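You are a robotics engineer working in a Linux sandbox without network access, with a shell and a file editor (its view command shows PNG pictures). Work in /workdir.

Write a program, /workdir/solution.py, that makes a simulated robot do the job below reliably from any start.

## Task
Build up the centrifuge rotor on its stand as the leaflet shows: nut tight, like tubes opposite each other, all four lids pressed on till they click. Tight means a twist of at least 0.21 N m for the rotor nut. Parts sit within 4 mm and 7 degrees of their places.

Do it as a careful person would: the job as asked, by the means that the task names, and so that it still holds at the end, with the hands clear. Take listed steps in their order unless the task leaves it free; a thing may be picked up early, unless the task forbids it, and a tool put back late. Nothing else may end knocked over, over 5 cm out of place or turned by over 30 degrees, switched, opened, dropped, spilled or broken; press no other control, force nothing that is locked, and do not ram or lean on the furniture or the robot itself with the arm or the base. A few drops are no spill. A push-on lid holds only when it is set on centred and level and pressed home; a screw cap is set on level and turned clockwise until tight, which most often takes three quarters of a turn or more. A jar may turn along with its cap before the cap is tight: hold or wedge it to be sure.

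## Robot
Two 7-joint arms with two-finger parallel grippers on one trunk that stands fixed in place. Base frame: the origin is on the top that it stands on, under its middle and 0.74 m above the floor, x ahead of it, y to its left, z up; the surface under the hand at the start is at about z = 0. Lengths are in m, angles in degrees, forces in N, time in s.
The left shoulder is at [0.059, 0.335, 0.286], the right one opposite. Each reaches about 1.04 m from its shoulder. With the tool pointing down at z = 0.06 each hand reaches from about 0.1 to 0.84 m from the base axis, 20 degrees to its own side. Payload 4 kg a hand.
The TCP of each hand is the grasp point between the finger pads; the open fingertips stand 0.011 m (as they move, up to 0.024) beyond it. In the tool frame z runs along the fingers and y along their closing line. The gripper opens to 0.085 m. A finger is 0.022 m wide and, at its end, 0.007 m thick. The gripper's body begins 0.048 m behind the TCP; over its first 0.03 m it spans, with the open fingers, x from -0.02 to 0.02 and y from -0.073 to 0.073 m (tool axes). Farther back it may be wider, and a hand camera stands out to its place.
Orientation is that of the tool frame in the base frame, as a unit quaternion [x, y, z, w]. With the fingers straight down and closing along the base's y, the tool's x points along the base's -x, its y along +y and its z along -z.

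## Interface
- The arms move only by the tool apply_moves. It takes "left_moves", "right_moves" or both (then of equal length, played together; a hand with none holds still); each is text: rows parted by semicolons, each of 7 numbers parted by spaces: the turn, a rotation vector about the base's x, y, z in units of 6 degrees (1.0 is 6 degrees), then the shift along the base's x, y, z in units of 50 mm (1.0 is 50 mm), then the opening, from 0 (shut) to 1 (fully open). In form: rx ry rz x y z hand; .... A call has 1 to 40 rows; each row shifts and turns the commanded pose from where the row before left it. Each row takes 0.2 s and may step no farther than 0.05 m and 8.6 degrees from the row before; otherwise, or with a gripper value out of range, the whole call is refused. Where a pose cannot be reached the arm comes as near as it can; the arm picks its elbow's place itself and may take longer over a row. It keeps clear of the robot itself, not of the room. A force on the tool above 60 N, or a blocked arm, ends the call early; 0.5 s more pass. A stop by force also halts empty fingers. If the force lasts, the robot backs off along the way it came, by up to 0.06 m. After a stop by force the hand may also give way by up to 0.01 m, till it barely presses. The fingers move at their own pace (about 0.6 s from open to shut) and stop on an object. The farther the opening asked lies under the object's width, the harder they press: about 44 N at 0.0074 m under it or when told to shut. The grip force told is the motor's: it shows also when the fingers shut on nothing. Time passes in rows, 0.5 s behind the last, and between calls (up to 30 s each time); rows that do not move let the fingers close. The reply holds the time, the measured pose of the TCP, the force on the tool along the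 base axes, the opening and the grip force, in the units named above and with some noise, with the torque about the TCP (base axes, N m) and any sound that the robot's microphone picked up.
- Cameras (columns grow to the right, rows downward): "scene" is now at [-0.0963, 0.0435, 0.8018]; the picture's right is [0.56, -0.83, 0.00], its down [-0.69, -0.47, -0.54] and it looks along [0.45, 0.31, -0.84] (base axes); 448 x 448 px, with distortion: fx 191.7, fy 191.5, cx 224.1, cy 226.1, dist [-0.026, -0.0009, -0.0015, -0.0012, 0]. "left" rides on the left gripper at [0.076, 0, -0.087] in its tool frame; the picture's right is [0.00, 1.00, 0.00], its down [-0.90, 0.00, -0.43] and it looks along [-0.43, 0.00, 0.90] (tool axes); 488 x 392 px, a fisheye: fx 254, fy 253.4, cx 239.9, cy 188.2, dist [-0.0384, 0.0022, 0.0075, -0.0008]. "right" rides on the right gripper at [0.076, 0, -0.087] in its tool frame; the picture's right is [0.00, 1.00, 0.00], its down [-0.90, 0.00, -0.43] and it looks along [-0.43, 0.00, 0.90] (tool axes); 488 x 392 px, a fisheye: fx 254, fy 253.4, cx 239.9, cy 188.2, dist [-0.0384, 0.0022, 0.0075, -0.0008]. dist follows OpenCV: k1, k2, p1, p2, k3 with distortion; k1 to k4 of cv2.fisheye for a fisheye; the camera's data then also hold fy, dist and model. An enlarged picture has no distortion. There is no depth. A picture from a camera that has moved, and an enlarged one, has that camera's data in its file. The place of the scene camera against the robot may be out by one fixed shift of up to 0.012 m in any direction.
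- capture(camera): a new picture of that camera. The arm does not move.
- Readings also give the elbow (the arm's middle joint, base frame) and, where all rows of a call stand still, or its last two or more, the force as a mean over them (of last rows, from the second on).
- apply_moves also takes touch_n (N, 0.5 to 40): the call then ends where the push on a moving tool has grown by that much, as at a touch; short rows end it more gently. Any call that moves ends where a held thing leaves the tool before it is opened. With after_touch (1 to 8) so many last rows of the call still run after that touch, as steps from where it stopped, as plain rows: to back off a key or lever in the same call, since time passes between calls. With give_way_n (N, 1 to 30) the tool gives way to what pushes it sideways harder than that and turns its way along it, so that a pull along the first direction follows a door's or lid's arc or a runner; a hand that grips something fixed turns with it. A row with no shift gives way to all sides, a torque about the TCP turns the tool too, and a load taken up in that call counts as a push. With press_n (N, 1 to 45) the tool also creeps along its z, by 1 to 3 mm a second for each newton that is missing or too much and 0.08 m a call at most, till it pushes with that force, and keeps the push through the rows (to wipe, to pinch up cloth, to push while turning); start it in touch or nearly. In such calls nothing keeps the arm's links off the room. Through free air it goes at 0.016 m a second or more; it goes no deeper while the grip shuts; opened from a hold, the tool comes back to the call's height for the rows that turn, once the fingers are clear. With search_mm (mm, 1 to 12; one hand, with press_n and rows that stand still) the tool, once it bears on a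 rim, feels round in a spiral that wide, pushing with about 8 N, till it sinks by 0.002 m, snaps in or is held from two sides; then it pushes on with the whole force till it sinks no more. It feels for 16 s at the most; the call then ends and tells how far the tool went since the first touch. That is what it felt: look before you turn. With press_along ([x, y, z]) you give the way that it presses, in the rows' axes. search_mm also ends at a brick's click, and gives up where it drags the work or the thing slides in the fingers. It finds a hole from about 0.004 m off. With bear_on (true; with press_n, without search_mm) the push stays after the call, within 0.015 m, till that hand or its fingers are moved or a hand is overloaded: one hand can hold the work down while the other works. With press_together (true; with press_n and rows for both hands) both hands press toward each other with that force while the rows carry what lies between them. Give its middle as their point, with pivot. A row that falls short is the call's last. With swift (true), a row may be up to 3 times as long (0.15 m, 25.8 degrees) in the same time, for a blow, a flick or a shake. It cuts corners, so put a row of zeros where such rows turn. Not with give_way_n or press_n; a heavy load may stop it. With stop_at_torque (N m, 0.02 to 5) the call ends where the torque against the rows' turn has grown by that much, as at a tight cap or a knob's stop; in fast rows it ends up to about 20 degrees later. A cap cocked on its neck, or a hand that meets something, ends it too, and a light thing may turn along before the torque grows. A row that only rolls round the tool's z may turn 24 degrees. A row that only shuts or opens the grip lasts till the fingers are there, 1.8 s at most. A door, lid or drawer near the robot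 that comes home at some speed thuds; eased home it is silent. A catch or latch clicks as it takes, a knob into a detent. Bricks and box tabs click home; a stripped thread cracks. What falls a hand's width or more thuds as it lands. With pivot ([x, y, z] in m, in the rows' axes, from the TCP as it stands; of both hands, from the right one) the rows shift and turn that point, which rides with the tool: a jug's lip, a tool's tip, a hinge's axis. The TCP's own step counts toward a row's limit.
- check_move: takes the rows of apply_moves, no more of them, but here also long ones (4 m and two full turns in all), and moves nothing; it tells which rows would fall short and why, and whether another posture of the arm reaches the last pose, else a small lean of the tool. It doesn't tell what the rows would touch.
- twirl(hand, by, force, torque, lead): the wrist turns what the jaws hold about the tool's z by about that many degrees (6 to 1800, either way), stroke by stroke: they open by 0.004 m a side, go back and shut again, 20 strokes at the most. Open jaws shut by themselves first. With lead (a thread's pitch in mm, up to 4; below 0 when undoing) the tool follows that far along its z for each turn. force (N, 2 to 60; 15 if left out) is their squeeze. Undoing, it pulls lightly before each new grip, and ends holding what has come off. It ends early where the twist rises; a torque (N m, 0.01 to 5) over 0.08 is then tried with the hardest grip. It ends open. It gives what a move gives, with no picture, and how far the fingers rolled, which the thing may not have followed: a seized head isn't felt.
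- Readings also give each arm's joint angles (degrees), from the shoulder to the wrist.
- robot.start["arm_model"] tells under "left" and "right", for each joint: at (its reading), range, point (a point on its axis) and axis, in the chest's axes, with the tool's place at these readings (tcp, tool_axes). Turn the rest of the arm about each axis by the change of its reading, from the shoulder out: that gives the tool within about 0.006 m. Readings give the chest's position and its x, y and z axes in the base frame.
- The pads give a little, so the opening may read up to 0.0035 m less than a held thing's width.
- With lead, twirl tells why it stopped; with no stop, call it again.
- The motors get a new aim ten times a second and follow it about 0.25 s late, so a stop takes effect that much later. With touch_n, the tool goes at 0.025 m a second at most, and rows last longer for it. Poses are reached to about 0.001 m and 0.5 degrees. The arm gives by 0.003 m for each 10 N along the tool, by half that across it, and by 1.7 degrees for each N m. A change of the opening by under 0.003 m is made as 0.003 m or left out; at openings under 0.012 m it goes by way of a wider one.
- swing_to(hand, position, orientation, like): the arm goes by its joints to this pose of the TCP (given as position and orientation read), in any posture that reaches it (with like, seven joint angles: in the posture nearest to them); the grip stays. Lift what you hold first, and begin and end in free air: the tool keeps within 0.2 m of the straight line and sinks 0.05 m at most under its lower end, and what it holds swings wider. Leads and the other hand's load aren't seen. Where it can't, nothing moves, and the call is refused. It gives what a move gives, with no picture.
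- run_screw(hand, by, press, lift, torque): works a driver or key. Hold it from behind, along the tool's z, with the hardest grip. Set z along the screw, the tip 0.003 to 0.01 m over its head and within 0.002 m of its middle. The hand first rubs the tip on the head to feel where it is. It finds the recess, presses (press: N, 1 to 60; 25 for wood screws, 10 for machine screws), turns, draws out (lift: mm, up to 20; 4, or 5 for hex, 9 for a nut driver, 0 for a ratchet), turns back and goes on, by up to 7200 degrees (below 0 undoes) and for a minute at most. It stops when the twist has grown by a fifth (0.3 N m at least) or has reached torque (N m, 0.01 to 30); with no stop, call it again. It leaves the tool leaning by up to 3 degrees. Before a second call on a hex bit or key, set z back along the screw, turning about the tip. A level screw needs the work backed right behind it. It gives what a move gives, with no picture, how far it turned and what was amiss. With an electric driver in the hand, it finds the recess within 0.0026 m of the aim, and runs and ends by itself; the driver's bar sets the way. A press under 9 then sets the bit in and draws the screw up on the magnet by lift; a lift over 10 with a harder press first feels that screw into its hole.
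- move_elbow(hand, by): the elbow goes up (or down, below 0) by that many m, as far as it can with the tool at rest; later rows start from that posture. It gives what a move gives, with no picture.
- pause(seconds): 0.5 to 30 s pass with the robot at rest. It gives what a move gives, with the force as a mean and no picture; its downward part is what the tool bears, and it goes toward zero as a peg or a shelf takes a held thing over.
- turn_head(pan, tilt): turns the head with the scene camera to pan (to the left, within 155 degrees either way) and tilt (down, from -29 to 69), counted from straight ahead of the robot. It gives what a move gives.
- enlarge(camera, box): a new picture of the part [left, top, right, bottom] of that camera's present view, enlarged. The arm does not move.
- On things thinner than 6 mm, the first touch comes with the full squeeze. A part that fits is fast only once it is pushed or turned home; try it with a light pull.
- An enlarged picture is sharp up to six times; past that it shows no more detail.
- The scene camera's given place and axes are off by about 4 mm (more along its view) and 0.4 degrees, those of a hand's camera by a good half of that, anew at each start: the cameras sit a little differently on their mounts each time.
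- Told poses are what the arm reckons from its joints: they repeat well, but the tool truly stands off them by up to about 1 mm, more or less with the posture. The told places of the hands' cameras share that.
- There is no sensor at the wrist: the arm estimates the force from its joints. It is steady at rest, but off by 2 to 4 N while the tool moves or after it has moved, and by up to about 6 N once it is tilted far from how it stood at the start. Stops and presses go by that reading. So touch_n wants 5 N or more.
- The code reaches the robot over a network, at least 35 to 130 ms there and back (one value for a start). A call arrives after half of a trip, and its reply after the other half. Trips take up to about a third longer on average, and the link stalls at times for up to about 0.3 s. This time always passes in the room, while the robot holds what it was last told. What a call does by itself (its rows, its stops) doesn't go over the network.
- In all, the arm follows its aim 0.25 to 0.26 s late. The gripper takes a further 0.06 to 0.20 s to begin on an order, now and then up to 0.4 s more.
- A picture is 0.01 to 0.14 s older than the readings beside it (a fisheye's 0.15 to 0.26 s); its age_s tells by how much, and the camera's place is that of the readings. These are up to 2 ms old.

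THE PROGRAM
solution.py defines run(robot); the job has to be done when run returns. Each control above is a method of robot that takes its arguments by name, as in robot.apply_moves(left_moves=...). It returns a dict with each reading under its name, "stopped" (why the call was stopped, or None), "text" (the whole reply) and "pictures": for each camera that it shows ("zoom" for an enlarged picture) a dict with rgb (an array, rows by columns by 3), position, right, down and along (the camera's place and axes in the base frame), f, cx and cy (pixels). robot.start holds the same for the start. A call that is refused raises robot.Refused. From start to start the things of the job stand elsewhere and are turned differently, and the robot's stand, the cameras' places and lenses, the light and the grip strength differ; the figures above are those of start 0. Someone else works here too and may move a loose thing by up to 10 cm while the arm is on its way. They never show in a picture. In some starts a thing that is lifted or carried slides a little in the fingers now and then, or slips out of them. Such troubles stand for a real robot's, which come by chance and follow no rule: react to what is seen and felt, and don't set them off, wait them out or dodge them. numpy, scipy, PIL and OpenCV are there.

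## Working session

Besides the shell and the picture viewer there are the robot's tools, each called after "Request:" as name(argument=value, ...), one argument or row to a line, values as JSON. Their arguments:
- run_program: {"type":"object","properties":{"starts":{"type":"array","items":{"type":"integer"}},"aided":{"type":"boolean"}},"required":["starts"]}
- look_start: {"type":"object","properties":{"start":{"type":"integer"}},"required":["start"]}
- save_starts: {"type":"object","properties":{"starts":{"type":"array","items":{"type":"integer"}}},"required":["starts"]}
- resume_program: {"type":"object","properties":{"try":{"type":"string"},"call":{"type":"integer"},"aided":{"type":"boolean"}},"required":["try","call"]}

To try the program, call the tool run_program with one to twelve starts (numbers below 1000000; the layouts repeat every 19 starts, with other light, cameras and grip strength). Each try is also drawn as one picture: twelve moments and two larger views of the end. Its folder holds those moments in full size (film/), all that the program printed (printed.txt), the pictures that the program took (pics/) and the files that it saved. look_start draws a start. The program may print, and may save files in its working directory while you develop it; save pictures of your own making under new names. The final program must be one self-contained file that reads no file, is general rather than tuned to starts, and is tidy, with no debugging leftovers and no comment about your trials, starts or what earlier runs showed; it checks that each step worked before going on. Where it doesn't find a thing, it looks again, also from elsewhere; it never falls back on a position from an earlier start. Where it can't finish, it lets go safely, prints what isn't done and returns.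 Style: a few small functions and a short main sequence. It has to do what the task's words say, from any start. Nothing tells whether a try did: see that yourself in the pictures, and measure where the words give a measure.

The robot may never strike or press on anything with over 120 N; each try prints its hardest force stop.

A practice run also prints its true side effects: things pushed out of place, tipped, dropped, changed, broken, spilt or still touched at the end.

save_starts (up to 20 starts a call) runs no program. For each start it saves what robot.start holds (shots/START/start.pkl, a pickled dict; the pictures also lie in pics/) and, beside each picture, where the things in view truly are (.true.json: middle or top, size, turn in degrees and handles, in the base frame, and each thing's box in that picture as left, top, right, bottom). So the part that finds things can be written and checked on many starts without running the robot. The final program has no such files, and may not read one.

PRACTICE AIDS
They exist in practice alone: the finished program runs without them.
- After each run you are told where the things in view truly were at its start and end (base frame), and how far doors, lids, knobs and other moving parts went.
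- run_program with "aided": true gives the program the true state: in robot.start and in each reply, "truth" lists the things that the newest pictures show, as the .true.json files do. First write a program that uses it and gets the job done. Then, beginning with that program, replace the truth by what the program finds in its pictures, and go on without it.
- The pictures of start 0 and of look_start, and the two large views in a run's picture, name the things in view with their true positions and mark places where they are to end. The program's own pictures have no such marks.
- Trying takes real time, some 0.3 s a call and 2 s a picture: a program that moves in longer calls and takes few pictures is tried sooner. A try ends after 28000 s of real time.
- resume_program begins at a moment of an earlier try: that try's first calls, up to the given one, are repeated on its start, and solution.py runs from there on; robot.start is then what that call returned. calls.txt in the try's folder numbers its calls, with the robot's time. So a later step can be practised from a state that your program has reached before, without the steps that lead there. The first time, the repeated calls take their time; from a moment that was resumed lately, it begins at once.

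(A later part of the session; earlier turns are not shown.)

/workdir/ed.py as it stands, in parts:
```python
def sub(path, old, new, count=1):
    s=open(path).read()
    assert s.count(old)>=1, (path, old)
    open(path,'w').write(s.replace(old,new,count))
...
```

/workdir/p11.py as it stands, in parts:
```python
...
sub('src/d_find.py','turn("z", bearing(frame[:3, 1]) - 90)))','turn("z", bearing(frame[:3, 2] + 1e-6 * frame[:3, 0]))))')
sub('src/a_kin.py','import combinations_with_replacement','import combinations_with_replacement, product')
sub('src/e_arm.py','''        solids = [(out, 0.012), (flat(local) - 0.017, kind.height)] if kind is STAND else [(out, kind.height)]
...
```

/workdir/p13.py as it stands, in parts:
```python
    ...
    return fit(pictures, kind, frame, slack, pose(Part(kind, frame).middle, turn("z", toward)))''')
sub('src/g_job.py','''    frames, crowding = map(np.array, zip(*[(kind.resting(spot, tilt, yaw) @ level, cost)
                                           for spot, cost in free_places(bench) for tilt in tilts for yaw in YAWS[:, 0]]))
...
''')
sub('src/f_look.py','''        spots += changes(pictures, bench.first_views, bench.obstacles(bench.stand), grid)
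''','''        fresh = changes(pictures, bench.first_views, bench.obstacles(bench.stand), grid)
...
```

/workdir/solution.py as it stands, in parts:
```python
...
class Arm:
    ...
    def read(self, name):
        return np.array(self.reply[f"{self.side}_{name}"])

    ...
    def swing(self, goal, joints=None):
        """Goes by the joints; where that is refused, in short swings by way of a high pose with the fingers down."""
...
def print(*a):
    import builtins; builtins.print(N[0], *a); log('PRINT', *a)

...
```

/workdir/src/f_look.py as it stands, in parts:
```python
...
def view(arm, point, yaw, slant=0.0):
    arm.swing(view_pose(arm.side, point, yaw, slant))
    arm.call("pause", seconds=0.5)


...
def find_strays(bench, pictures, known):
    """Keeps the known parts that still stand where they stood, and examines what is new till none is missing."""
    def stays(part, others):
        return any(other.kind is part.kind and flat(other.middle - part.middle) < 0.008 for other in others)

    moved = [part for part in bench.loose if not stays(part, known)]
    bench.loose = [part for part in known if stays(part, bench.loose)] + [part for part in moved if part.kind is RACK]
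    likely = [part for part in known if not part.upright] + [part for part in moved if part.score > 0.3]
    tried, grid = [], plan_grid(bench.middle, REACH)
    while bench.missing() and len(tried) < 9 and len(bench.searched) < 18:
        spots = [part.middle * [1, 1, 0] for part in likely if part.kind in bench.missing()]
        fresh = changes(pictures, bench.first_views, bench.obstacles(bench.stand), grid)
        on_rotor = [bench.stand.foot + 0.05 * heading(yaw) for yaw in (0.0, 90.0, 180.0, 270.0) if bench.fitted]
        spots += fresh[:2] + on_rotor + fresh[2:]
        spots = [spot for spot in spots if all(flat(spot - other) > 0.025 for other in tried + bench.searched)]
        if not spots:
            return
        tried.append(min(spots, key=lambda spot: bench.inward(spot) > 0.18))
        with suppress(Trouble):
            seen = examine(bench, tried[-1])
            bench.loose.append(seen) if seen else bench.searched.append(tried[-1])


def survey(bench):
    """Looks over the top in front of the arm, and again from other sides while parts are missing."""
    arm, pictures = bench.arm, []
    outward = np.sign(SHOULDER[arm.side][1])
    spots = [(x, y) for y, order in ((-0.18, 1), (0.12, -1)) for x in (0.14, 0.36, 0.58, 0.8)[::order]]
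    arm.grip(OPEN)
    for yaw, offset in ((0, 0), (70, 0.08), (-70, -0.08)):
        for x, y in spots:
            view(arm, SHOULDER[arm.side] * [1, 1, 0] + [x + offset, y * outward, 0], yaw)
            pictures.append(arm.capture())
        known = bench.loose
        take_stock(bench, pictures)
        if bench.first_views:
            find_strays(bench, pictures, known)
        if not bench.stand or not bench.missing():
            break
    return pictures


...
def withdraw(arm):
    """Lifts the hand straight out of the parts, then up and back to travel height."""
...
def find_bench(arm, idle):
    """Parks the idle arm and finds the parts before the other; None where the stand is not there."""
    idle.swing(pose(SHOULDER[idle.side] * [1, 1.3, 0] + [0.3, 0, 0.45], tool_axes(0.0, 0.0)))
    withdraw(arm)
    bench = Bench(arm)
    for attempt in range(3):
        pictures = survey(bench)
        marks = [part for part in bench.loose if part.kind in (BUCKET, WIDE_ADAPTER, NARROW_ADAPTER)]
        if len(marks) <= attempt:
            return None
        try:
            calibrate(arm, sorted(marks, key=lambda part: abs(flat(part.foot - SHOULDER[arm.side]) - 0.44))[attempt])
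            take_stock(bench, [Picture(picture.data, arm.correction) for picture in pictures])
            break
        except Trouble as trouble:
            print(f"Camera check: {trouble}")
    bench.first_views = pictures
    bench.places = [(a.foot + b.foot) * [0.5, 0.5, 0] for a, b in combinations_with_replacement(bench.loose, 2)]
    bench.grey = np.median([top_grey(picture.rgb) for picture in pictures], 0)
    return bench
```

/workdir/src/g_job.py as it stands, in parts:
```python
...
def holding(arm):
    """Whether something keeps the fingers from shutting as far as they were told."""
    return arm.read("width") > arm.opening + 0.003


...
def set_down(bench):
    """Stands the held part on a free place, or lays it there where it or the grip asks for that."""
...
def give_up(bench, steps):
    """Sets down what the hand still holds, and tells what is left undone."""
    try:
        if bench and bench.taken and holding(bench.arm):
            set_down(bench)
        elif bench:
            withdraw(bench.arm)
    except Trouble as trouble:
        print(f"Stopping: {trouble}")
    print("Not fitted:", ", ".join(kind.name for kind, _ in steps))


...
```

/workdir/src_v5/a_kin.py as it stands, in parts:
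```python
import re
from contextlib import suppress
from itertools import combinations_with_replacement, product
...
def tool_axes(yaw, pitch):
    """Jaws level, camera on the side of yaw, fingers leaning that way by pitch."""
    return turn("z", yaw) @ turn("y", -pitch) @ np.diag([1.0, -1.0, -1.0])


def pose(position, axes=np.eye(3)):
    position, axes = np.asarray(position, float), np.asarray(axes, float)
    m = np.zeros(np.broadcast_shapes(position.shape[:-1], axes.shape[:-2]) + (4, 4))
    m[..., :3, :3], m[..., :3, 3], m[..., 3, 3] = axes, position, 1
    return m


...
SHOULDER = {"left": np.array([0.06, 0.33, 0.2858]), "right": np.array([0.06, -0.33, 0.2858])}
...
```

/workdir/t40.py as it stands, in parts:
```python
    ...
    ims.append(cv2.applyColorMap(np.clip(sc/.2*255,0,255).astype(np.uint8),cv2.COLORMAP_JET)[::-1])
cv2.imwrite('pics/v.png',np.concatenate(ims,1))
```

```bash
cd /workdir && python - <<'EOF'
from ed import *
sub('src/a_kin.py','import re\n','''"""Builds up the centrifuge rotor: yoke, nut, buckets, adapters, tubes and lids, in that order.

The parts are found with a hand camera, by fitting their edges to its pictures. Each one is taken, lined up with
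its seat by sight, lowered by feel, made fast and inspected. Lengths are in m, angles in degrees, poses are 4 x 4.
"""
import re
''')
sub('src/f_look.py','''            view(arm, SHOULDER[arm.side] * [1, 1, 0] + [x + offset, y * outward, 0], yaw)
''','''            with suppress(Trouble):
                view(arm, SHOULDER[arm.side] * [1, 1, 0] + [x + offset, y * outward, 0], yaw)
''')
sub('src/f_look.py','''    idle.swing(pose(SHOULDER[idle.side] * [1, 1.3, 0] + [0.3, 0, 0.45], tool_axes(0.0, 0.0)))
    withdraw(arm)
''','''    with suppress(Trouble):
        idle.swing(pose(SHOULDER[idle.side] * [1, 1.3, 0] + [0.3, 0, 0.45], tool_axes(0.0, 0.0)))
    withdraw(arm)
''')
sub('src/g_job.py','''    try:
        if bench and bench.taken and holding(bench.arm):
            set_down(bench)
        elif bench:
            withdraw(bench.arm)
    except Trouble as trouble:
        print(f"Stopping: {trouble}")
''','''    for _ in range(3 if bench else 0):
        try:
            set_down(bench) if bench.taken and holding(bench.arm) else withdraw(bench.arm)
        except Trouble:
            bench.failed.append(bench.trying)
''')
EOF
cat build.sh; ./build.sh final; python - <<'EOF'
import ast,re
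s=open('/workdir/solution.py').read(); t=ast.parse(s)
names=[n.name for n in ast.walk(t) if isinstance(n,(ast.FunctionDef,ast.ClassDef))]+[x.id for n in t.body if isinstance(n,ast.Assign) for tg in n.targets for x in ast.walk(tg) if isinstance(x,ast.Name)]+['suppress','product','re','cv2','combinations_with_replacement']
print([n for n in names if len(re.findall(r'\b'+n+r'\b',s))<2], len(s.splitlines()))
print([l for l in s.splitlines() if '#' in l and '-----' not in l])
print(re.findall(r'open\(|pickle|truth',s))
EOF
grep -n -B3 -A1 "^# -----" solution.py | grep -c .; python -W error -c "import solution"
```

```text
#!/bin/bash
cd /workdir
if [ "$1" = final ]; then cat src/*.py > solution.py; else cat src/*.py dev_log.py $2 > solution.py; fi
python -m py_compile solution.py
['run'] 1512
['PAD = 0.0105  # from the TCP to the middle of what the fingers cover when they hold something', '# For each kind: the height of its foot when it is home, and where it first meets the rotor.']
[]
71
```

```bash
cd /workdir && grep -n -B2 -A2 "^# -----" solution.py | cut -c1-50 | awk '{printf "%s|", substr($0,1,14)} /^--/{print ""}'; cp solution.py final_v6.py; rm -rf src_v6; cp -r src src_v6
```

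```text
15-UP = np.arr|16-|17:# ---------|18-|19-|--|
87-|88-|89:# ---------|90-|91-UPPER_ARM, |--|
149-    return|150-|151:# --------|152-|153-|--|
271-|272-|273:# --------|274-|275-|--|
355-|356-|357:# --------|358-|359-CELL = 0.0|--|
551-|552-|553:# --------|554-|555-OPEN = 0.0|--|
645-|646-|647:# --------|648-|649-TRAVEL_HEI|--|
743-|744-|745:# --------|746-|747-CLEAR_FIT,|--|
969-|970-|971:# --------|972-|973-|--|
1262-|1263-|1264:# -------|1265-|1266-|--|
1395-|1396-|1397:# -------|1398-|1399-NUT_TIGHT|--|
1446-|1447-|1448:# -------|1449-|1450-STEPS = [|
```

Request:
run_program(
  starts=[100,101,102,103,104,105,106,107,108,109],
)

```text
start 100: the program ran to its end; ended at 1367 s after 661 calls; force stops 0; side effects: none; picture: runs/037_start100/film.png
truly, at the start (base frame, m): rotor stand middle [0.611, 0.328, 0.056], turned -179.0 degrees; rotor yoke middle [0.879, 0.274, 0.017], turned -176.0 degrees; rotor bucket middle [0.354, 0.559, 0.04], turned -53.0 degrees; wide tube adapter middle [0.719, 0.56, 0.044], turned 138.0 degrees; wide harvest tube middle [0.308, 0.259, 0.058], turned -103.0 degrees; rotor bucket middle [0.462, 0.55, 0.04], turned -105.0 degrees; narrow tube adapter middle [0.801, 0.435, 0.044], turned -166.0 degrees; narrow harvest tube middle [0.447, 0.241, 0.063], turned 172.0 degrees; rotor bucket middle [0.452, 0.456, 0.04], turned 171.0 degrees; wide tube adapter middle [0.849, 0.518, 0.044], turned -29.0 degrees; wide harvest tube middle [0.308, 0.334, 0.058], turned -177.0 degrees; rotor bucket middle [0.329, 0.412, 0.04], turned -108.0 degrees; narrow tube adapter middle [0.572, 0.521, 0.044], turned 60.0 degrees; narrow harvest tube middle [0.384, 0.25, 0.063], turned 172.0 degrees; rotor nut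 middle [0.448, 0.357, 0.009], turned 148.0 degrees; bucket lid middle [0.218, 0.278, 0.03], turned -165.0 degrees
truly, at the end (base frame, m): rotor stand middle [0.611, 0.328, 0.056], turned -179.0 degrees; rotor yoke middle [0.61, 0.328, 0.078], turned -139.0 degrees; rotor bucket middle [0.67, 0.379, 0.053], turned 41.0 degrees; wide tube adapter middle [0.561, 0.386, 0.061], turned 128.0 degrees; rotor bucket middle [0.56, 0.387, 0.053], turned -49.0 degrees; narrow tube adapter middle [0.551, 0.277, 0.061], turned 140.0 degrees; rotor bucket middle [0.552, 0.277, 0.053], turned 41.0 degrees; wide tube adapter middle [0.663, 0.268, 0.061], turned -67.0 degrees; rotor bucket middle [0.662, 0.268, 0.053], turned 131.0 degrees; narrow tube adapter middle [0.67, 0.379, 0.061], turned 41.0 degrees; narrow harvest tube middle [0.551, 0.276, 0.079], turned 172.0 degrees; rotor nut middle [0.611, 0.328, 0.104], turned 170.0 degrees; bucket lid middle [0.552, 0.277, 0.116], turned 70.0 degrees; bucket lid middle [0.67, 0.379, 0.116], turned 76.0 degrees; bucket lid middle [0.561, 0.387, 0.116], turned 110.0 degrees; bucket lid middle [0.662, 0.268, 0.115], turned -81.0 degrees
Looking again: the narrow adapter has slipped out
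The rotor is built up.

start 101: the program ran to its end; ended at 1240 s after 606 calls; force stops 0; side effects: none; picture: runs/037_start101/film.png
truly, at the start (base frame, m): rotor stand middle [0.455, -0.124, 0.056], turned 0.0 degrees; rotor yoke middle [0.226, -0.064, 0.017], turned 85.0 degrees; rotor bucket middle [0.529, -0.285, 0.04], turned 89.0 degrees; wide tube adapter middle [0.519, -0.374, 0.044], turned -177.0 degrees; wide harvest tube middle [0.672, -0.138, 0.058], turned 64.0 degrees; rotor bucket middle [0.68, -0.237, 0.04], turned 14.0 degrees; narrow tube adapter middle [0.322, -0.28, 0.044], turned 79.0 degrees; narrow harvest tube middle [0.63, -0.052, 0.063], turned 0.0 degrees; rotor bucket middle [0.631, -0.332, 0.04], turned 98.0 degrees; wide tube adapter middle [0.432, -0.324, 0.044], turned 179.0 degrees; wide harvest tube middle [0.767, -0.019, 0.058], turned -49.0 degrees; rotor bucket middle [0.859, -0.075, 0.04], turned 20.0 degrees; narrow tube adapter middle [0.158, -0.274, 0.044], turned 5.0 degrees; narrow harvest tube middle [0.694, -0.052, 0.063], turned 0.0 degrees; rotor nut middle [0.28, -0.218, 0.009], turned 169.0 degrees; bucket lid middle [0.872, -0.184, 0.03], turned 151.0 degrees
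truly, at the end (base frame, m): rotor stand middle [0.455, -0.124, 0.056], turned 0.0 degrees; rotor yoke middle [0.455, -0.124, 0.078], turned -30.0 degrees; rotor bucket middle [0.496, -0.057, 0.053], turned 60.0 degrees; wide tube adapter middle [0.418, -0.192, 0.061], turned -148.0 degrees; wide harvest tube middle [0.497, -0.058, 0.079], turned 74.0 degrees; rotor bucket middle [0.524, -0.162, 0.053], turned 150.0 degrees; narrow tube adapter middle [0.525, -0.162, 0.061], turned 126.0 degrees; narrow harvest tube middle [0.525, -0.163, 0.079], turned -10.0 degrees; rotor bucket middle [0.387, -0.085, 0.053], turned -30.0 degrees; wide tube adapter middle [0.496, -0.058, 0.061], turned -142.0 degrees; wide harvest tube middle [0.418, -0.193, 0.079], turned -110.0 degrees; rotor bucket middle [0.417, -0.191, 0.053], turned 60.0 degrees; narrow tube adapter middle [0.386, -0.086, 0.061], turned -56.0 degrees; narrow harvest tube middle [0.386, -0.086, 0.079], turned 20.0 degrees; rotor nut middle [0.455, -0.124, 0.104], turned -108.0 degrees; bucket lid middle [0.387, -0.085, 0.116], turned 111.0 degrees
The rotor is built up.

start 102: the program ran to its end; ended at 1466 s after 702 calls; force stops 0; side effects: none; picture: runs/037_start102/film.png
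truly, at the start (base frame, m): rotor stand middle [0.614, 0.197, 0.056], turned 170.0 degrees; rotor yoke middle [0.874, 0.178, 0.017], turned -109.0 degrees; rotor bucket middle [0.608, 0.382, 0.04], turned -100.0 degrees; wide tube adapter middle [0.708, 0.371, 0.044], turned -72.0 degrees; wide harvest tube middle [0.223, 0.093, 0.058], turned 118.0 degrees; rotor bucket middle [0.405, 0.372, 0.04], turned -95.0 degrees; narrow tube adapter middle [0.839, 0.464, 0.044], turned 64.0 degrees; narrow harvest tube middle [0.439, 0.212, 0.063], turned -178.0 degrees; rotor bucket middle [0.32, 0.308, 0.04], turned -170.0 degrees; wide tube adapter middle [0.464, 0.445, 0.044], turned -96.0 degrees; wide harvest tube middle [0.179, 0.205, 0.058], turned 139.0 degrees; rotor bucket middle [0.231, 0.314, 0.04], turned 91.0 degrees; narrow tube adapter middle [0.685, 0.465, 0.044], turned -55.0 degrees; narrow harvest tube middle [0.375, 0.21, 0.063], turned -178.0 degrees; rotor nut middle [0.251, 0.382, 0.009], turned -76.0 degrees; bucket lid middle [0.371, 0.452, 0.03], turned 179.0 degrees
truly, at the end (base frame, m): rotor stand middle [0.614, 0.197, 0.056], turned 170.0 degrees; rotor yoke middle [0.614, 0.196, 0.078], turned -150.0 degrees; rotor bucket middle [0.653, 0.129, 0.053], turned 120.0 degrees; wide tube adapter middle [0.653, 0.129, 0.061], turned -102.0 degrees; wide harvest tube middle [0.576, 0.263, 0.079], turned 147.0 degrees; rotor bucket middle [0.547, 0.157, 0.053], turned 30.0 degrees; narrow tube adapter middle [0.546, 0.157, 0.061], turned 77.0 degrees; rotor bucket middle [0.682, 0.235, 0.053], turned -150.0 degrees; wide tube adapter middle [0.576, 0.264, 0.061], turned -116.0 degrees; wide harvest tube middle [0.653, 0.129, 0.079],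 turned 49.0 degrees; rotor bucket middle [0.575, 0.264, 0.053], turned -60.0 degrees; narrow tube adapter middle [0.682, 0.235, 0.061], turned -72.0 degrees; narrow harvest tube middle [0.546, 0.156, 0.079], turned -178.0 degrees; rotor nut middle [0.614, 0.197, 0.104], turned -12.0 degrees; bucket lid middle [0.682, 0.235, 0.116], turned 150.0 degrees; bucket lid middle [0.575, 0.264, 0.116], turned -81.0 degrees
Looking again: the bucket has slipped out
The rotor is built up.

start 103: the program ran to its end; ended at 1210 s after 613 calls; force stops 0; side effects: none; picture: runs/037_start103/film.png
truly, at the start (base frame, m): rotor stand middle [0.601, 0.307, 0.056], turned 173.0 degrees; rotor yoke middle [0.858, 0.369, 0.017], turned -169.0 degrees; rotor bucket middle [0.495, 0.58, 0.04], turned -13.0 degrees; wide tube adapter middle [0.608, 0.56, 0.044], turned 137.0 degrees; wide harvest tube middle [0.163, 0.335, 0.058], turned 7.0 degrees; rotor bucket middle [0.418, 0.455, 0.04], turned -83.0 degrees; narrow tube adapter middle [0.597, 0.49, 0.044], turned -85.0 degrees; narrow harvest tube middle [0.404, 0.237, 0.063], turned 171.0 degrees; rotor bucket middle [0.407, 0.55, 0.04], turned 93.0 degrees; wide tube adapter middle [0.807, 0.522, 0.044], turned 157.0 degrees; wide harvest tube middle [0.293, 0.516, 0.058], turned -26.0 degrees; rotor bucket middle [0.167, 0.457, 0.04], turned -63.0 degrees; narrow tube adapter middle [0.685, 0.604, 0.044], turned -46.0 degrees; narrow harvest tube middle [0.341, 0.247, 0.063], turned 171.0 degrees; rotor nut middle [0.445, 0.309, 0.009], turned 95.0 degrees; bucket lid middle [0.3, 0.438, 0.03], turned 68.0 degrees
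truly, at the end (base frame, m): rotor stand middle [0.601, 0.307, 0.056], turned 173.0 degrees; rotor yoke middle [0.601, 0.306, 0.078], turned 150.0 degrees; rotor bucket middle [0.668, 0.268, 0.053], turned -29.0 degrees; wide harvest tube middle [0.563, 0.24, 0.079], turned 57.0 degrees; rotor bucket middle [0.64, 0.374, 0.053], turned 60.0 degrees; narrow tube adapter middle [0.668, 0.268, 0.061], turned -124.0 degrees; rotor bucket middle [0.533, 0.345, 0.053], turned 150.0 degrees; wide tube adapter middle [0.563, 0.24, 0.061], turned 166.0 degrees; rotor bucket middle [0.563, 0.239, 0.053], turned 60.0 degrees; narrow tube adapter middle [0.534, 0.345, 0.061], turned -66.0 degrees; narrow harvest tube middle [0.534, 0.345, 0.079], turned -166.0 degrees; rotor nut middle [0.601, 0.307, 0.104], turned 59.0 degrees; bucket lid middle [0.533, 0.345, 0.116], turned -32.0 degrees; bucket lid middle [0.64, 0.374, 0.116], turned -176.0 degrees; bucket lid middle [0.668, 0.268, 0.116], turned -113.0 degrees; bucket lid middle [0.563, 0.239, 0.116], turned -74.0 degrees
The rotor is built up.

start 104: the program ran to its end; ended at 1290 s after 647 calls; force stops 0; side effects: none; picture: runs/037_start104/film.png
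truly, at the start (base frame, m): rotor stand middle [0.607, 0.303, 0.056], turned 178.0 degrees; rotor yoke middle [0.837, 0.289, 0.017], turned -180.0 degrees; rotor bucket middle [0.32, 0.565, 0.04], turned -150.0 degrees; wide tube adapter middle [0.558, 0.49, 0.044], turned -71.0 degrees; wide harvest tube middle [0.262, 0.21, 0.058], turned 135.0 degrees; rotor bucket middle [0.429, 0.446, 0.04], turned 51.0 degrees; narrow tube adapter middle [0.968, 0.482, 0.044], turned -49.0 degrees; narrow harvest tube middle [0.431, 0.252, 0.063], turned -171.0 degrees; rotor bucket middle [0.166, 0.351, 0.04], turned 65.0 degrees; wide tube adapter middle [0.613, 0.564, 0.044], turned 134.0 degrees; wide harvest tube middle [0.177, 0.452, 0.058], turned 50.0 degrees; rotor bucket middle [0.425, 0.35, 0.04], turned 87.0 degrees; narrow tube adapter middle [0.737, 0.507, 0.044], turned 73.0 degrees; narrow harvest tube middle [0.368, 0.242, 0.063], turned -171.0 degrees; rotor nut middle [0.42, 0.554, 0.009], turned 47.0 degrees; bucket lid middle [0.282, 0.454, 0.03], turned 170.0 degrees
truly, at the end (base frame, m): rotor stand middle [0.607, 0.303, 0.056], turned 178.0 degrees; rotor yoke middle [0.606, 0.303, 0.078], turned -160.0 degrees; rotor bucket middle [0.68, 0.33, 0.053], turned -160.0 degrees; wide tube adapter middle [0.58, 0.376, 0.061], turned -101.0 degrees; rotor bucket middle [0.58, 0.376, 0.053], turned 111.0 degrees; narrow tube adapter middle [0.534, 0.276, 0.061], turned 25.0 degrees; rotor bucket middle [0.633, 0.23, 0.053], turned -70.0 degrees; wide tube adapter middle [0.633, 0.23, 0.061], turned 98.0 degrees; wide harvest tube middle [0.633, 0.23, 0.079], turned 121.0 degrees; rotor bucket middle [0.534, 0.276, 0.053], turned 20.0 degrees;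 narrow tube adapter middle [0.68, 0.33, 0.061], turned 62.0 degrees; narrow harvest tube middle [0.535, 0.275, 0.079], turned -160.0 degrees; rotor nut middle [0.607, 0.303, 0.104], turned 13.0 degrees; bucket lid middle [0.68, 0.33, 0.116], turned -108.0 degrees; bucket lid middle [0.534, 0.276, 0.116], turned 72.0 degrees; bucket lid middle [0.58, 0.376, 0.116], turned -28.0 degrees
Looking again: the hand fell short (None)
The rotor is built up.

start 105: the program ran to its end; ended at 1254 s after 614 calls; force stops 0; side effects: none; picture: runs/037_start105/film.png
truly, at the start (base frame, m): rotor stand middle [0.571, 0.242, 0.056], turned 94.0 degrees; rotor yoke middle [0.811, 0.217, 0.017], turned 3.0 degrees; rotor bucket middle [0.403, 0.473, 0.04], turned -107.0 degrees; wide tube adapter middle [0.67, 0.404, 0.044], turned -163.0 degrees; wide harvest tube middle [0.282, 0.34, 0.058], turned 158.0 degrees; rotor bucket middle [0.23, 0.521, 0.04], turned 98.0 degrees; narrow tube adapter middle [0.844, 0.373, 0.044], turned 157.0 degrees; narrow harvest tube middle [0.39, 0.217, 0.063], turned -175.0 degrees; rotor bucket middle [0.359, 0.375, 0.04], turned 94.0 degrees; wide tube adapter middle [0.581, 0.431, 0.044], turned -112.0 degrees; wide harvest tube middle [0.409, 0.303, 0.058], turned 112.0 degrees; rotor bucket middle [0.163, 0.223, 0.04], turned -15.0 degrees; narrow tube adapter middle [0.489, 0.412, 0.044], turned 167.0 degrees; narrow harvest tube middle [0.326, 0.211, 0.063], turned -175.0 degrees; rotor nut middle [0.774, 0.363, 0.009], turned 67.0 degrees; bucket lid middle [0.205, 0.42, 0.03], turned 35.0 degrees
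truly, at the end (base frame, m): rotor stand middle [0.571, 0.242, 0.056], turned 94.0 degrees; rotor yoke middle [0.57, 0.242, 0.078], turned 20.0 degrees; rotor bucket middle [0.644, 0.269, 0.053], turned 20.0 degrees; wide tube adapter middle [0.597, 0.169, 0.061], turned 171.0 degrees; wide harvest tube middle [0.598, 0.169, 0.079], turned 48.0 degrees; rotor bucket middle [0.497, 0.215, 0.053], turned -160.0 degrees; narrow tube adapter middle [0.497, 0.214, 0.061], turned -167.0 degrees; rotor bucket middle [0.545, 0.315, 0.053], turned -69.0 degrees; wide tube adapter middle [0.545, 0.315, 0.061], turned -134.0 degrees; wide harvest tube middle [0.545, 0.315, 0.079], turned 111.0 degrees; rotor bucket middle [0.598, 0.169, 0.053], turned -70.0 degrees; narrow tube adapter middle [0.645, 0.269, 0.061], turned 147.0 degrees; narrow harvest tube middle [0.498, 0.214, 0.079], turned -175.0 degrees; rotor nut middle [0.571, 0.242, 0.104], turned 49.0 degrees; bucket lid middle [0.545, 0.315, 0.116], turned -86.0 degrees; bucket lid middle [0.497, 0.215, 0.116], turned -92.0 degrees
The rotor is built up.

start 106: the program ran to its end; ended at 1368 s after 691 calls; force stops 0; side effects: none; picture: runs/037_start106/film.png
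truly, at the start (base frame, m): rotor stand middle [0.5, -0.12, 0.056], turned 0.0 degrees; rotor yoke middle [0.239, -0.072, 0.017], turned 17.0 degrees; rotor bucket middle [0.516, -0.366, 0.04], turned 92.0 degrees; wide tube adapter middle [0.338, -0.264, 0.044], turned 23.0 degrees; wide harvest tube middle [0.55, 0.028, 0.058], turned 98.0 degrees; rotor bucket middle [0.602, -0.356, 0.04], turned 171.0 degrees; narrow tube adapter middle [0.17, -0.358, 0.044], turned 140.0 degrees; narrow harvest tube middle [0.661, -0.049, 0.063], turned 2.0 degrees; rotor bucket middle [0.704, -0.133, 0.04], turned -3.0 degrees; wide tube adapter middle [0.483, -0.282, 0.044], turned 43.0 degrees; wide harvest tube middle [0.797, -0.059, 0.058], turned -72.0 degrees; rotor bucket middle [0.791, -0.167, 0.04], turned 90.0 degrees; narrow tube adapter middle [0.379, -0.355, 0.044], turned 160.0 degrees; narrow harvest tube middle [0.725, -0.047, 0.063], turned 2.0 degrees; rotor nut middle [0.719, -0.364, 0.009], turned -152.0 degrees; bucket lid middle [0.76, -0.248, 0.03], turned 95.0 degrees
truly, at the end (base frame, m): rotor stand middle [0.5, -0.12, 0.056], turned 0.0 degrees; rotor yoke middle [0.5, -0.12, 0.078], turned -60.0 degrees; rotor bucket middle [0.461, -0.053, 0.053], turned 120.0 degrees; wide tube adapter middle [0.434, -0.159, 0.061], turned 27.0 degrees; wide harvest tube middle [0.568, -0.082, 0.079], turned 84.0 degrees; rotor bucket middle [0.539, -0.188, 0.053], turned 120.0 degrees; narrow tube adapter middle [0.461, -0.054, 0.061], turned 91.0 degrees; narrow harvest tube middle [0.539, -0.189, 0.079], turned -8.0 degrees; rotor bucket middle [0.568, -0.082, 0.053], turned -150.0 degrees; wide tube adapter middle [0.568, -0.082, 0.061], turned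 64.0 degrees; wide harvest tube middle [0.434, -0.159, 0.079], turned -12.0 degrees; rotor bucket middle [0.433, -0.159, 0.053], turned 30.0 degrees; narrow tube adapter middle [0.539, -0.189, 0.061], turned 161.0 degrees; narrow harvest tube middle [0.461, -0.054, 0.079], turned 12.0 degrees; rotor nut middle [0.5, -0.12, 0.104], turned -146.0 degrees; bucket lid middle [0.539, -0.188, 0.116], turned 105.0 degrees
Looking again: the bucket has slipped out
Looking again: the hand fell short (None)
The rotor is built up.

start 107: the program ran to its end; ended at 1222 s after 614 calls; force stops 0; side effects: none; picture: runs/037_start107/film.png
truly, at the start (base frame, m): rotor stand middle [0.601, 0.285, 0.056], turned 7.0 degrees; rotor yoke middle [0.836, 0.268, 0.017], turned 97.0 degrees; rotor bucket middle [0.289, 0.506, 0.04], turned 89.0 degrees; wide tube adapter middle [0.446, 0.576, 0.044], turned -139.0 degrees; wide harvest tube middle [0.159, 0.355, 0.058], turned -173.0 degrees; rotor bucket middle [0.583, 0.561, 0.04], turned 76.0 degrees; narrow tube adapter middle [0.818, 0.486, 0.044], turned 37.0 degrees; narrow harvest tube middle [0.405, 0.299, 0.063], turned -175.0 degrees; rotor bucket middle [0.407, 0.374, 0.04], turned -87.0 degrees; wide tube adapter middle [0.675, 0.45, 0.044], turned 164.0 degrees; wide harvest tube middle [0.17, 0.191, 0.058], turned -161.0 degrees; rotor bucket middle [0.294, 0.411, 0.04], turned -63.0 degrees; narrow tube adapter middle [0.55, 0.455, 0.044], turned 25.0 degrees; narrow harvest tube middle [0.342, 0.293, 0.063], turned -175.0 degrees; rotor nut middle [0.682, 0.558, 0.009], turned 77.0 degrees; bucket lid middle [0.396, 0.468, 0.03], turned 85.0 degrees
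truly, at the end (base frame, m): rotor stand middle [0.601, 0.285, 0.056], turned 7.0 degrees; rotor yoke middle [0.602, 0.285, 0.078], turned 60.0 degrees; rotor bucket middle [0.642, 0.352, 0.053], turned -120.0 degrees; wide harvest tube middle [0.564, 0.219, 0.079], turned -113.0 degrees; rotor bucket middle [0.669, 0.247, 0.053], turned 150.0 degrees; narrow tube adapter middle [0.535, 0.324, 0.061], turned 69.0 degrees; rotor bucket middle [0.564, 0.218, 0.053], turned 60.0 degrees; wide tube adapter middle [0.564, 0.218, 0.061], turned 153.0 degrees; rotor bucket middle [0.535, 0.325, 0.053], turned -30.0 degrees; narrow tube adapter middle [0.669, 0.246, 0.061], turned 3.0 degrees; narrow harvest tube middle [0.535, 0.324, 0.079], turned -165.0 degrees; rotor nut middle [0.601, 0.285, 0.104], turned 48.0 degrees; bucket lid middle [0.669, 0.246, 0.116], turned 55.0 degrees; bucket lid middle [0.642, 0.353, 0.116], turned -124.0 degrees; bucket lid middle [0.535, 0.324, 0.116], turned -141.0 degrees; bucket lid middle [0.564, 0.218, 0.115], turned 91.0 degrees
The rotor is built up.

start 108: the program ran to its end; ended at 1437 s after 702 calls; force stops 0; side effects: none; picture: runs/037_start108/film.png
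truly, at the start (base frame, m): rotor stand middle [0.607, 0.322, 0.056], turned 176.0 degrees; rotor yoke middle [0.871, 0.264, 0.017], turned 165.0 degrees; rotor bucket middle [0.488, 0.514, 0.04], turned -11.0 degrees; wide tube adapter middle [0.893, 0.427, 0.044], turned -54.0 degrees; wide harvest tube middle [0.199, 0.303, 0.058], turned 115.0 degrees; rotor bucket middle [0.348, 0.456, 0.04], turned -87.0 degrees; narrow tube adapter middle [0.579, 0.524, 0.044], turned 55.0 degrees; narrow harvest tube middle [0.444, 0.264, 0.063], turned 172.0 degrees; rotor bucket middle [0.431, 0.42, 0.04], turned 1.0 degrees; wide tube adapter middle [0.463, 0.592, 0.044], turned -165.0 degrees; wide harvest tube middle [0.297, 0.286, 0.058], turned -171.0 degrees; rotor bucket middle [0.32, 0.38, 0.04], turned -90.0 degrees; narrow tube adapter middle [0.722, 0.544, 0.044], turned 156.0 degrees; narrow harvest tube middle [0.381, 0.273, 0.063], turned 172.0 degrees; rotor nut middle [0.3, 0.542, 0.009], turned -53.0 degrees; bucket lid middle [0.231, 0.434, 0.03], turned 55.0 degrees
truly, at the end (base frame, m): rotor stand middle [0.607, 0.322, 0.056], turned 176.0 degrees; rotor yoke middle [0.607, 0.322, 0.078], turned 127.0 degrees; rotor bucket middle [0.669, 0.37, 0.053], turned -143.0 degrees; wide tube adapter middle [0.656, 0.261, 0.061], turned -17.0 degrees; rotor bucket middle [0.56, 0.385, 0.053], turned -53.0 degrees; narrow tube adapter middle [0.669, 0.369, 0.061], turned 31.0 degrees; rotor bucket middle [0.545, 0.275, 0.053], turned 37.0 degrees; wide tube adapter middle [0.561, 0.385, 0.061], turned 172.0 degrees; rotor bucket middle [0.656, 0.26, 0.053], turned 127.0 degrees; narrow tube adapter middle [0.546, 0.275, 0.061], turned 133.0 degrees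; narrow harvest tube middle [0.546, 0.275, 0.079], turned 179.0 degrees; rotor nut middle [0.607, 0.322, 0.104], turned -6.0 degrees; bucket lid middle [0.56, 0.385, 0.116], turned 152.0 degrees; bucket lid middle [0.669, 0.37, 0.116], turned -24.0 degrees; bucket lid middle [0.545, 0.275, 0.116], turned 129.0 degrees; bucket lid middle [0.656, 0.26, 0.115], turned -154.0 degrees
Looking again: the bucket is not between the fingers
Looking again: the bucket has slipped out
Looking again: swing_to was refused: it found no way there; nothing moved
The rotor is built up.

start 109: the program ran to its end; ended at 1385 s after 697 calls; force stops 0; side effects: none; picture: runs/037_start109/film.png
truly, at the start (base frame, m): rotor stand middle [0.6, 0.324, 0.056], turned 179.0 degrees; rotor yoke middle [0.866, 0.289, 0.017], turned -71.0 degrees; rotor bucket middle [0.502, 0.48, 0.04], turned -90.0 degrees; wide tube adapter middle [0.597, 0.478, 0.044], turned -13.0 degrees; wide harvest tube middle [0.447, 0.412, 0.058], turned -117.0 degrees; rotor bucket middle [0.403, 0.518, 0.04], turned -123.0 degrees; narrow tube adapter middle [0.899, 0.46, 0.044], turned -171.0 degrees; narrow harvest tube middle [0.421, 0.305, 0.063], turned -173.0 degrees; rotor bucket middle [0.285, 0.514, 0.04], turned 91.0 degrees; wide tube adapter middle [0.614, 0.57, 0.044], turned -41.0 degrees; wide harvest tube middle [0.306, 0.169, 0.058], turned -174.0 degrees; rotor bucket middle [0.316, 0.402, 0.04], turned -94.0 degrees; narrow tube adapter middle [0.673, 0.482, 0.044], turned 86.0 degrees; narrow harvest tube middle [0.357, 0.297, 0.063], turned -173.0 degrees; rotor nut middle [0.392, 0.368, 0.009], turned -172.0 degrees; bucket lid middle [0.193, 0.428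, 0.03], turned 143.0 degrees
truly, at the end (base frame, m): rotor stand middle [0.6, 0.324, 0.056], turned 179.0 degrees; rotor yoke middle [0.6, 0.324, 0.078], turned -40.0 degrees; rotor bucket middle [0.551, 0.263, 0.053], turned -130.0 degrees; wide tube adapter middle [0.542, 0.373, 0.061], turned -24.0 degrees; rotor bucket middle [0.541, 0.374, 0.053], turned -40.0 degrees; narrow tube adapter middle [0.552, 0.264, 0.061], turned -131.0 degrees; rotor bucket middle [0.651, 0.383, 0.053], turned -130.0 degrees; wide tube adapter middle [0.659, 0.272, 0.061], turned -70.0 degrees; rotor bucket middle [0.659, 0.272, 0.053], turned 140.0 degrees; narrow tube adapter middle [0.652, 0.382, 0.061], turned 75.0 degrees; narrow harvest tube middle [0.552, 0.264, 0.079], turned -173.0 degrees; rotor nut middle [0.6, 0.324, 0.104], turned -154.0 degrees; bucket lid middle [0.541, 0.374, 0.116], turned -117.0 degrees; bucket lid middle [0.551, 0.263, 0.116], turned 56.0 degrees; bucket lid middle [0.66, 0.272, 0.115], turned -120.0 degrees; bucket lid middle [0.651, 0.383, 0.116], turned -31.0 degrees
Looking again: the hand fell short (stopped in row 2 (left hand): the force on the tool changed by as much as was asked; the commanded pose now lies on the row's line, as far along as the tool got)
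Looking again: the bucket is not between the fingers
The rotor is built up.
```

```bash
cd /workdir; ls runs/037_start100 runs/037_start100/film; ls runs/037_start100/pics | tail -4; grep -h twirl runs/037_start10*/calls.txt | head -30 | tr '\n' ';'; echo; grep -a -h "twirl" runs/036_start78/log.txt runs/034_start82/log.txt | cut -c1-600; df -h . | tail -1
```

```text
runs/037_start100:
calls.txt
film
film.png
pics
printed.txt
solution.py

runs/037_start100/film:
00_0s.png
01_22s.png
02_72s.png
03_139s.png
04_177s.png
05_266s.png
06_442s.png
07_561s.png
08_702s.png
09_925s.png
10_1145s.png
11_1367s.png
703_zoom.json
703_zoom.png
705_zoom.json
705_zoom.png
104 266.1 s twirl;105 325.9 s twirl;106 385.5 s twirl;107 419.6 s twirl;103 281.9 s twirl;104 341.6 s twirl;105 401.7 s twirl;106 433.0 s twirl;104 277.1 s twirl;105 336.8 s twirl;106 396.2 s twirl;107 417.7 s twirl;103 254.8 s twirl;104 314.7 s twirl;105 374.4 s twirl;106 396.1 s twirl;103 252.9 s twirl;104 312.4 s twirl;105 371.7 s twirl;106 392.7 s twirl;103 258.8 s twirl;104 318.1 s twirl;105 378.8 s twirl;106 400.5 s twirl;103 271.4 s twirl;104 329.9 s twirl;105 389.5 s twirl;106 410.9 s twirl;104 259.9 s twirl;105 319.7 s twirl;
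204 twirl {'by': 720} t=532.9/563 p=[600.4 320.4 127.4] F=[2.5 0.1 0.0] w=47.5  ['fingers rolled: 720.0', 'strokes: 5']
205 twirl {'by': 720} t=592.7/613 p=[600.9 320.7 124.3] F=[2.5 -0.5 -0.1] w=47.5  ['fingers rolled: 720.0', 'strokes: 5']
206 twirl {'by': 720} t=652.5/667 p=[600.2 320.8 120.9] F=[1.6 0.8 -0.6] w=47.5  ['fingers rolled: 720.0', 'strokes: 5']
207 twirl {'by': 720} t=674.6/688 p=[600.2 321.0 120.9] F=[1.2 -0.3 0.2] w=47.3  ['fingers rolled: 21.0', 'strokes: 2', 'stopped: the twist at the wrist rose to the torque asked for']
197 twirl {'by': 720} t=555.3/561 p=[454.9 -123.9 127.5] F=[-2.1 0.5 -2.6] w=47.3  ['fingers rolled: 720.0', 'strokes: 5']
198 twirl {'by': 720} t=615.0/624 p=[454.6 -124.2 125.3] F=[0.5 -0.3 1.1] w=47.3  ['fingers rolled: 720.0', 'strokes: 5']
199 twirl {'by': 720} t=682.5/694 p=[455.2 -124.5 123.2] F=[0.8 0.2 -0.3] w=47.3  ['fingers rolled: 684.0', 'strokes: 6', 'stopped: the twist at the wrist rose to the torque asked for']
/dev/vda        252G   11G   71G  13% /
```

```bash
cd /workdir && cat > last.py <<'EOF'
import sys,glob,cv2,numpy as np
ims=[]
for d in sorted(glob.glob(f'runs/{sys.argv[1]}_start*')):
    f=sorted(glob.glob(d+'/film/*.png'))[-1]; z=sorted(glob.glob(d+'/pics/*_zoom.png'),key=lambda s:int(s.split('/')[-1].split('_')[0]))[-1]
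    im=cv2.imread(f); ims.append((d.split('start')[1],im,cv2.imread(z)))
print(ims[0][1].shape)
t=[]
for s,a,b in ims:
    h,w=a.shape[:2]; a=cv2.resize(a[int(.1*h):int(.62*h),int(.24*w):int(.76*w)],(260,260),interpolation=cv2.INTER_CUBIC); cv2.putText(a,s,(5,22),0,.8,(0,0,255),2)
    t.append(np.concatenate([a,cv2.resize(b,(260,260),interpolation=cv2.INTER_AREA)],1))
t+=[0*t[0]]*(-len(t)%3)
cv2.imwrite('pics/v.png',np.concatenate([np.concatenate(t[i:i+3],1) for i in range(0,len(t),3)]))
EOF
python last.py 037; for d in runs/037_*; do echo -n "$(grep -c twirl $d/calls.txt) "; done
```

```text
(400, 640, 3)
4 4 4 4 4 4 4 4 4 4 
```

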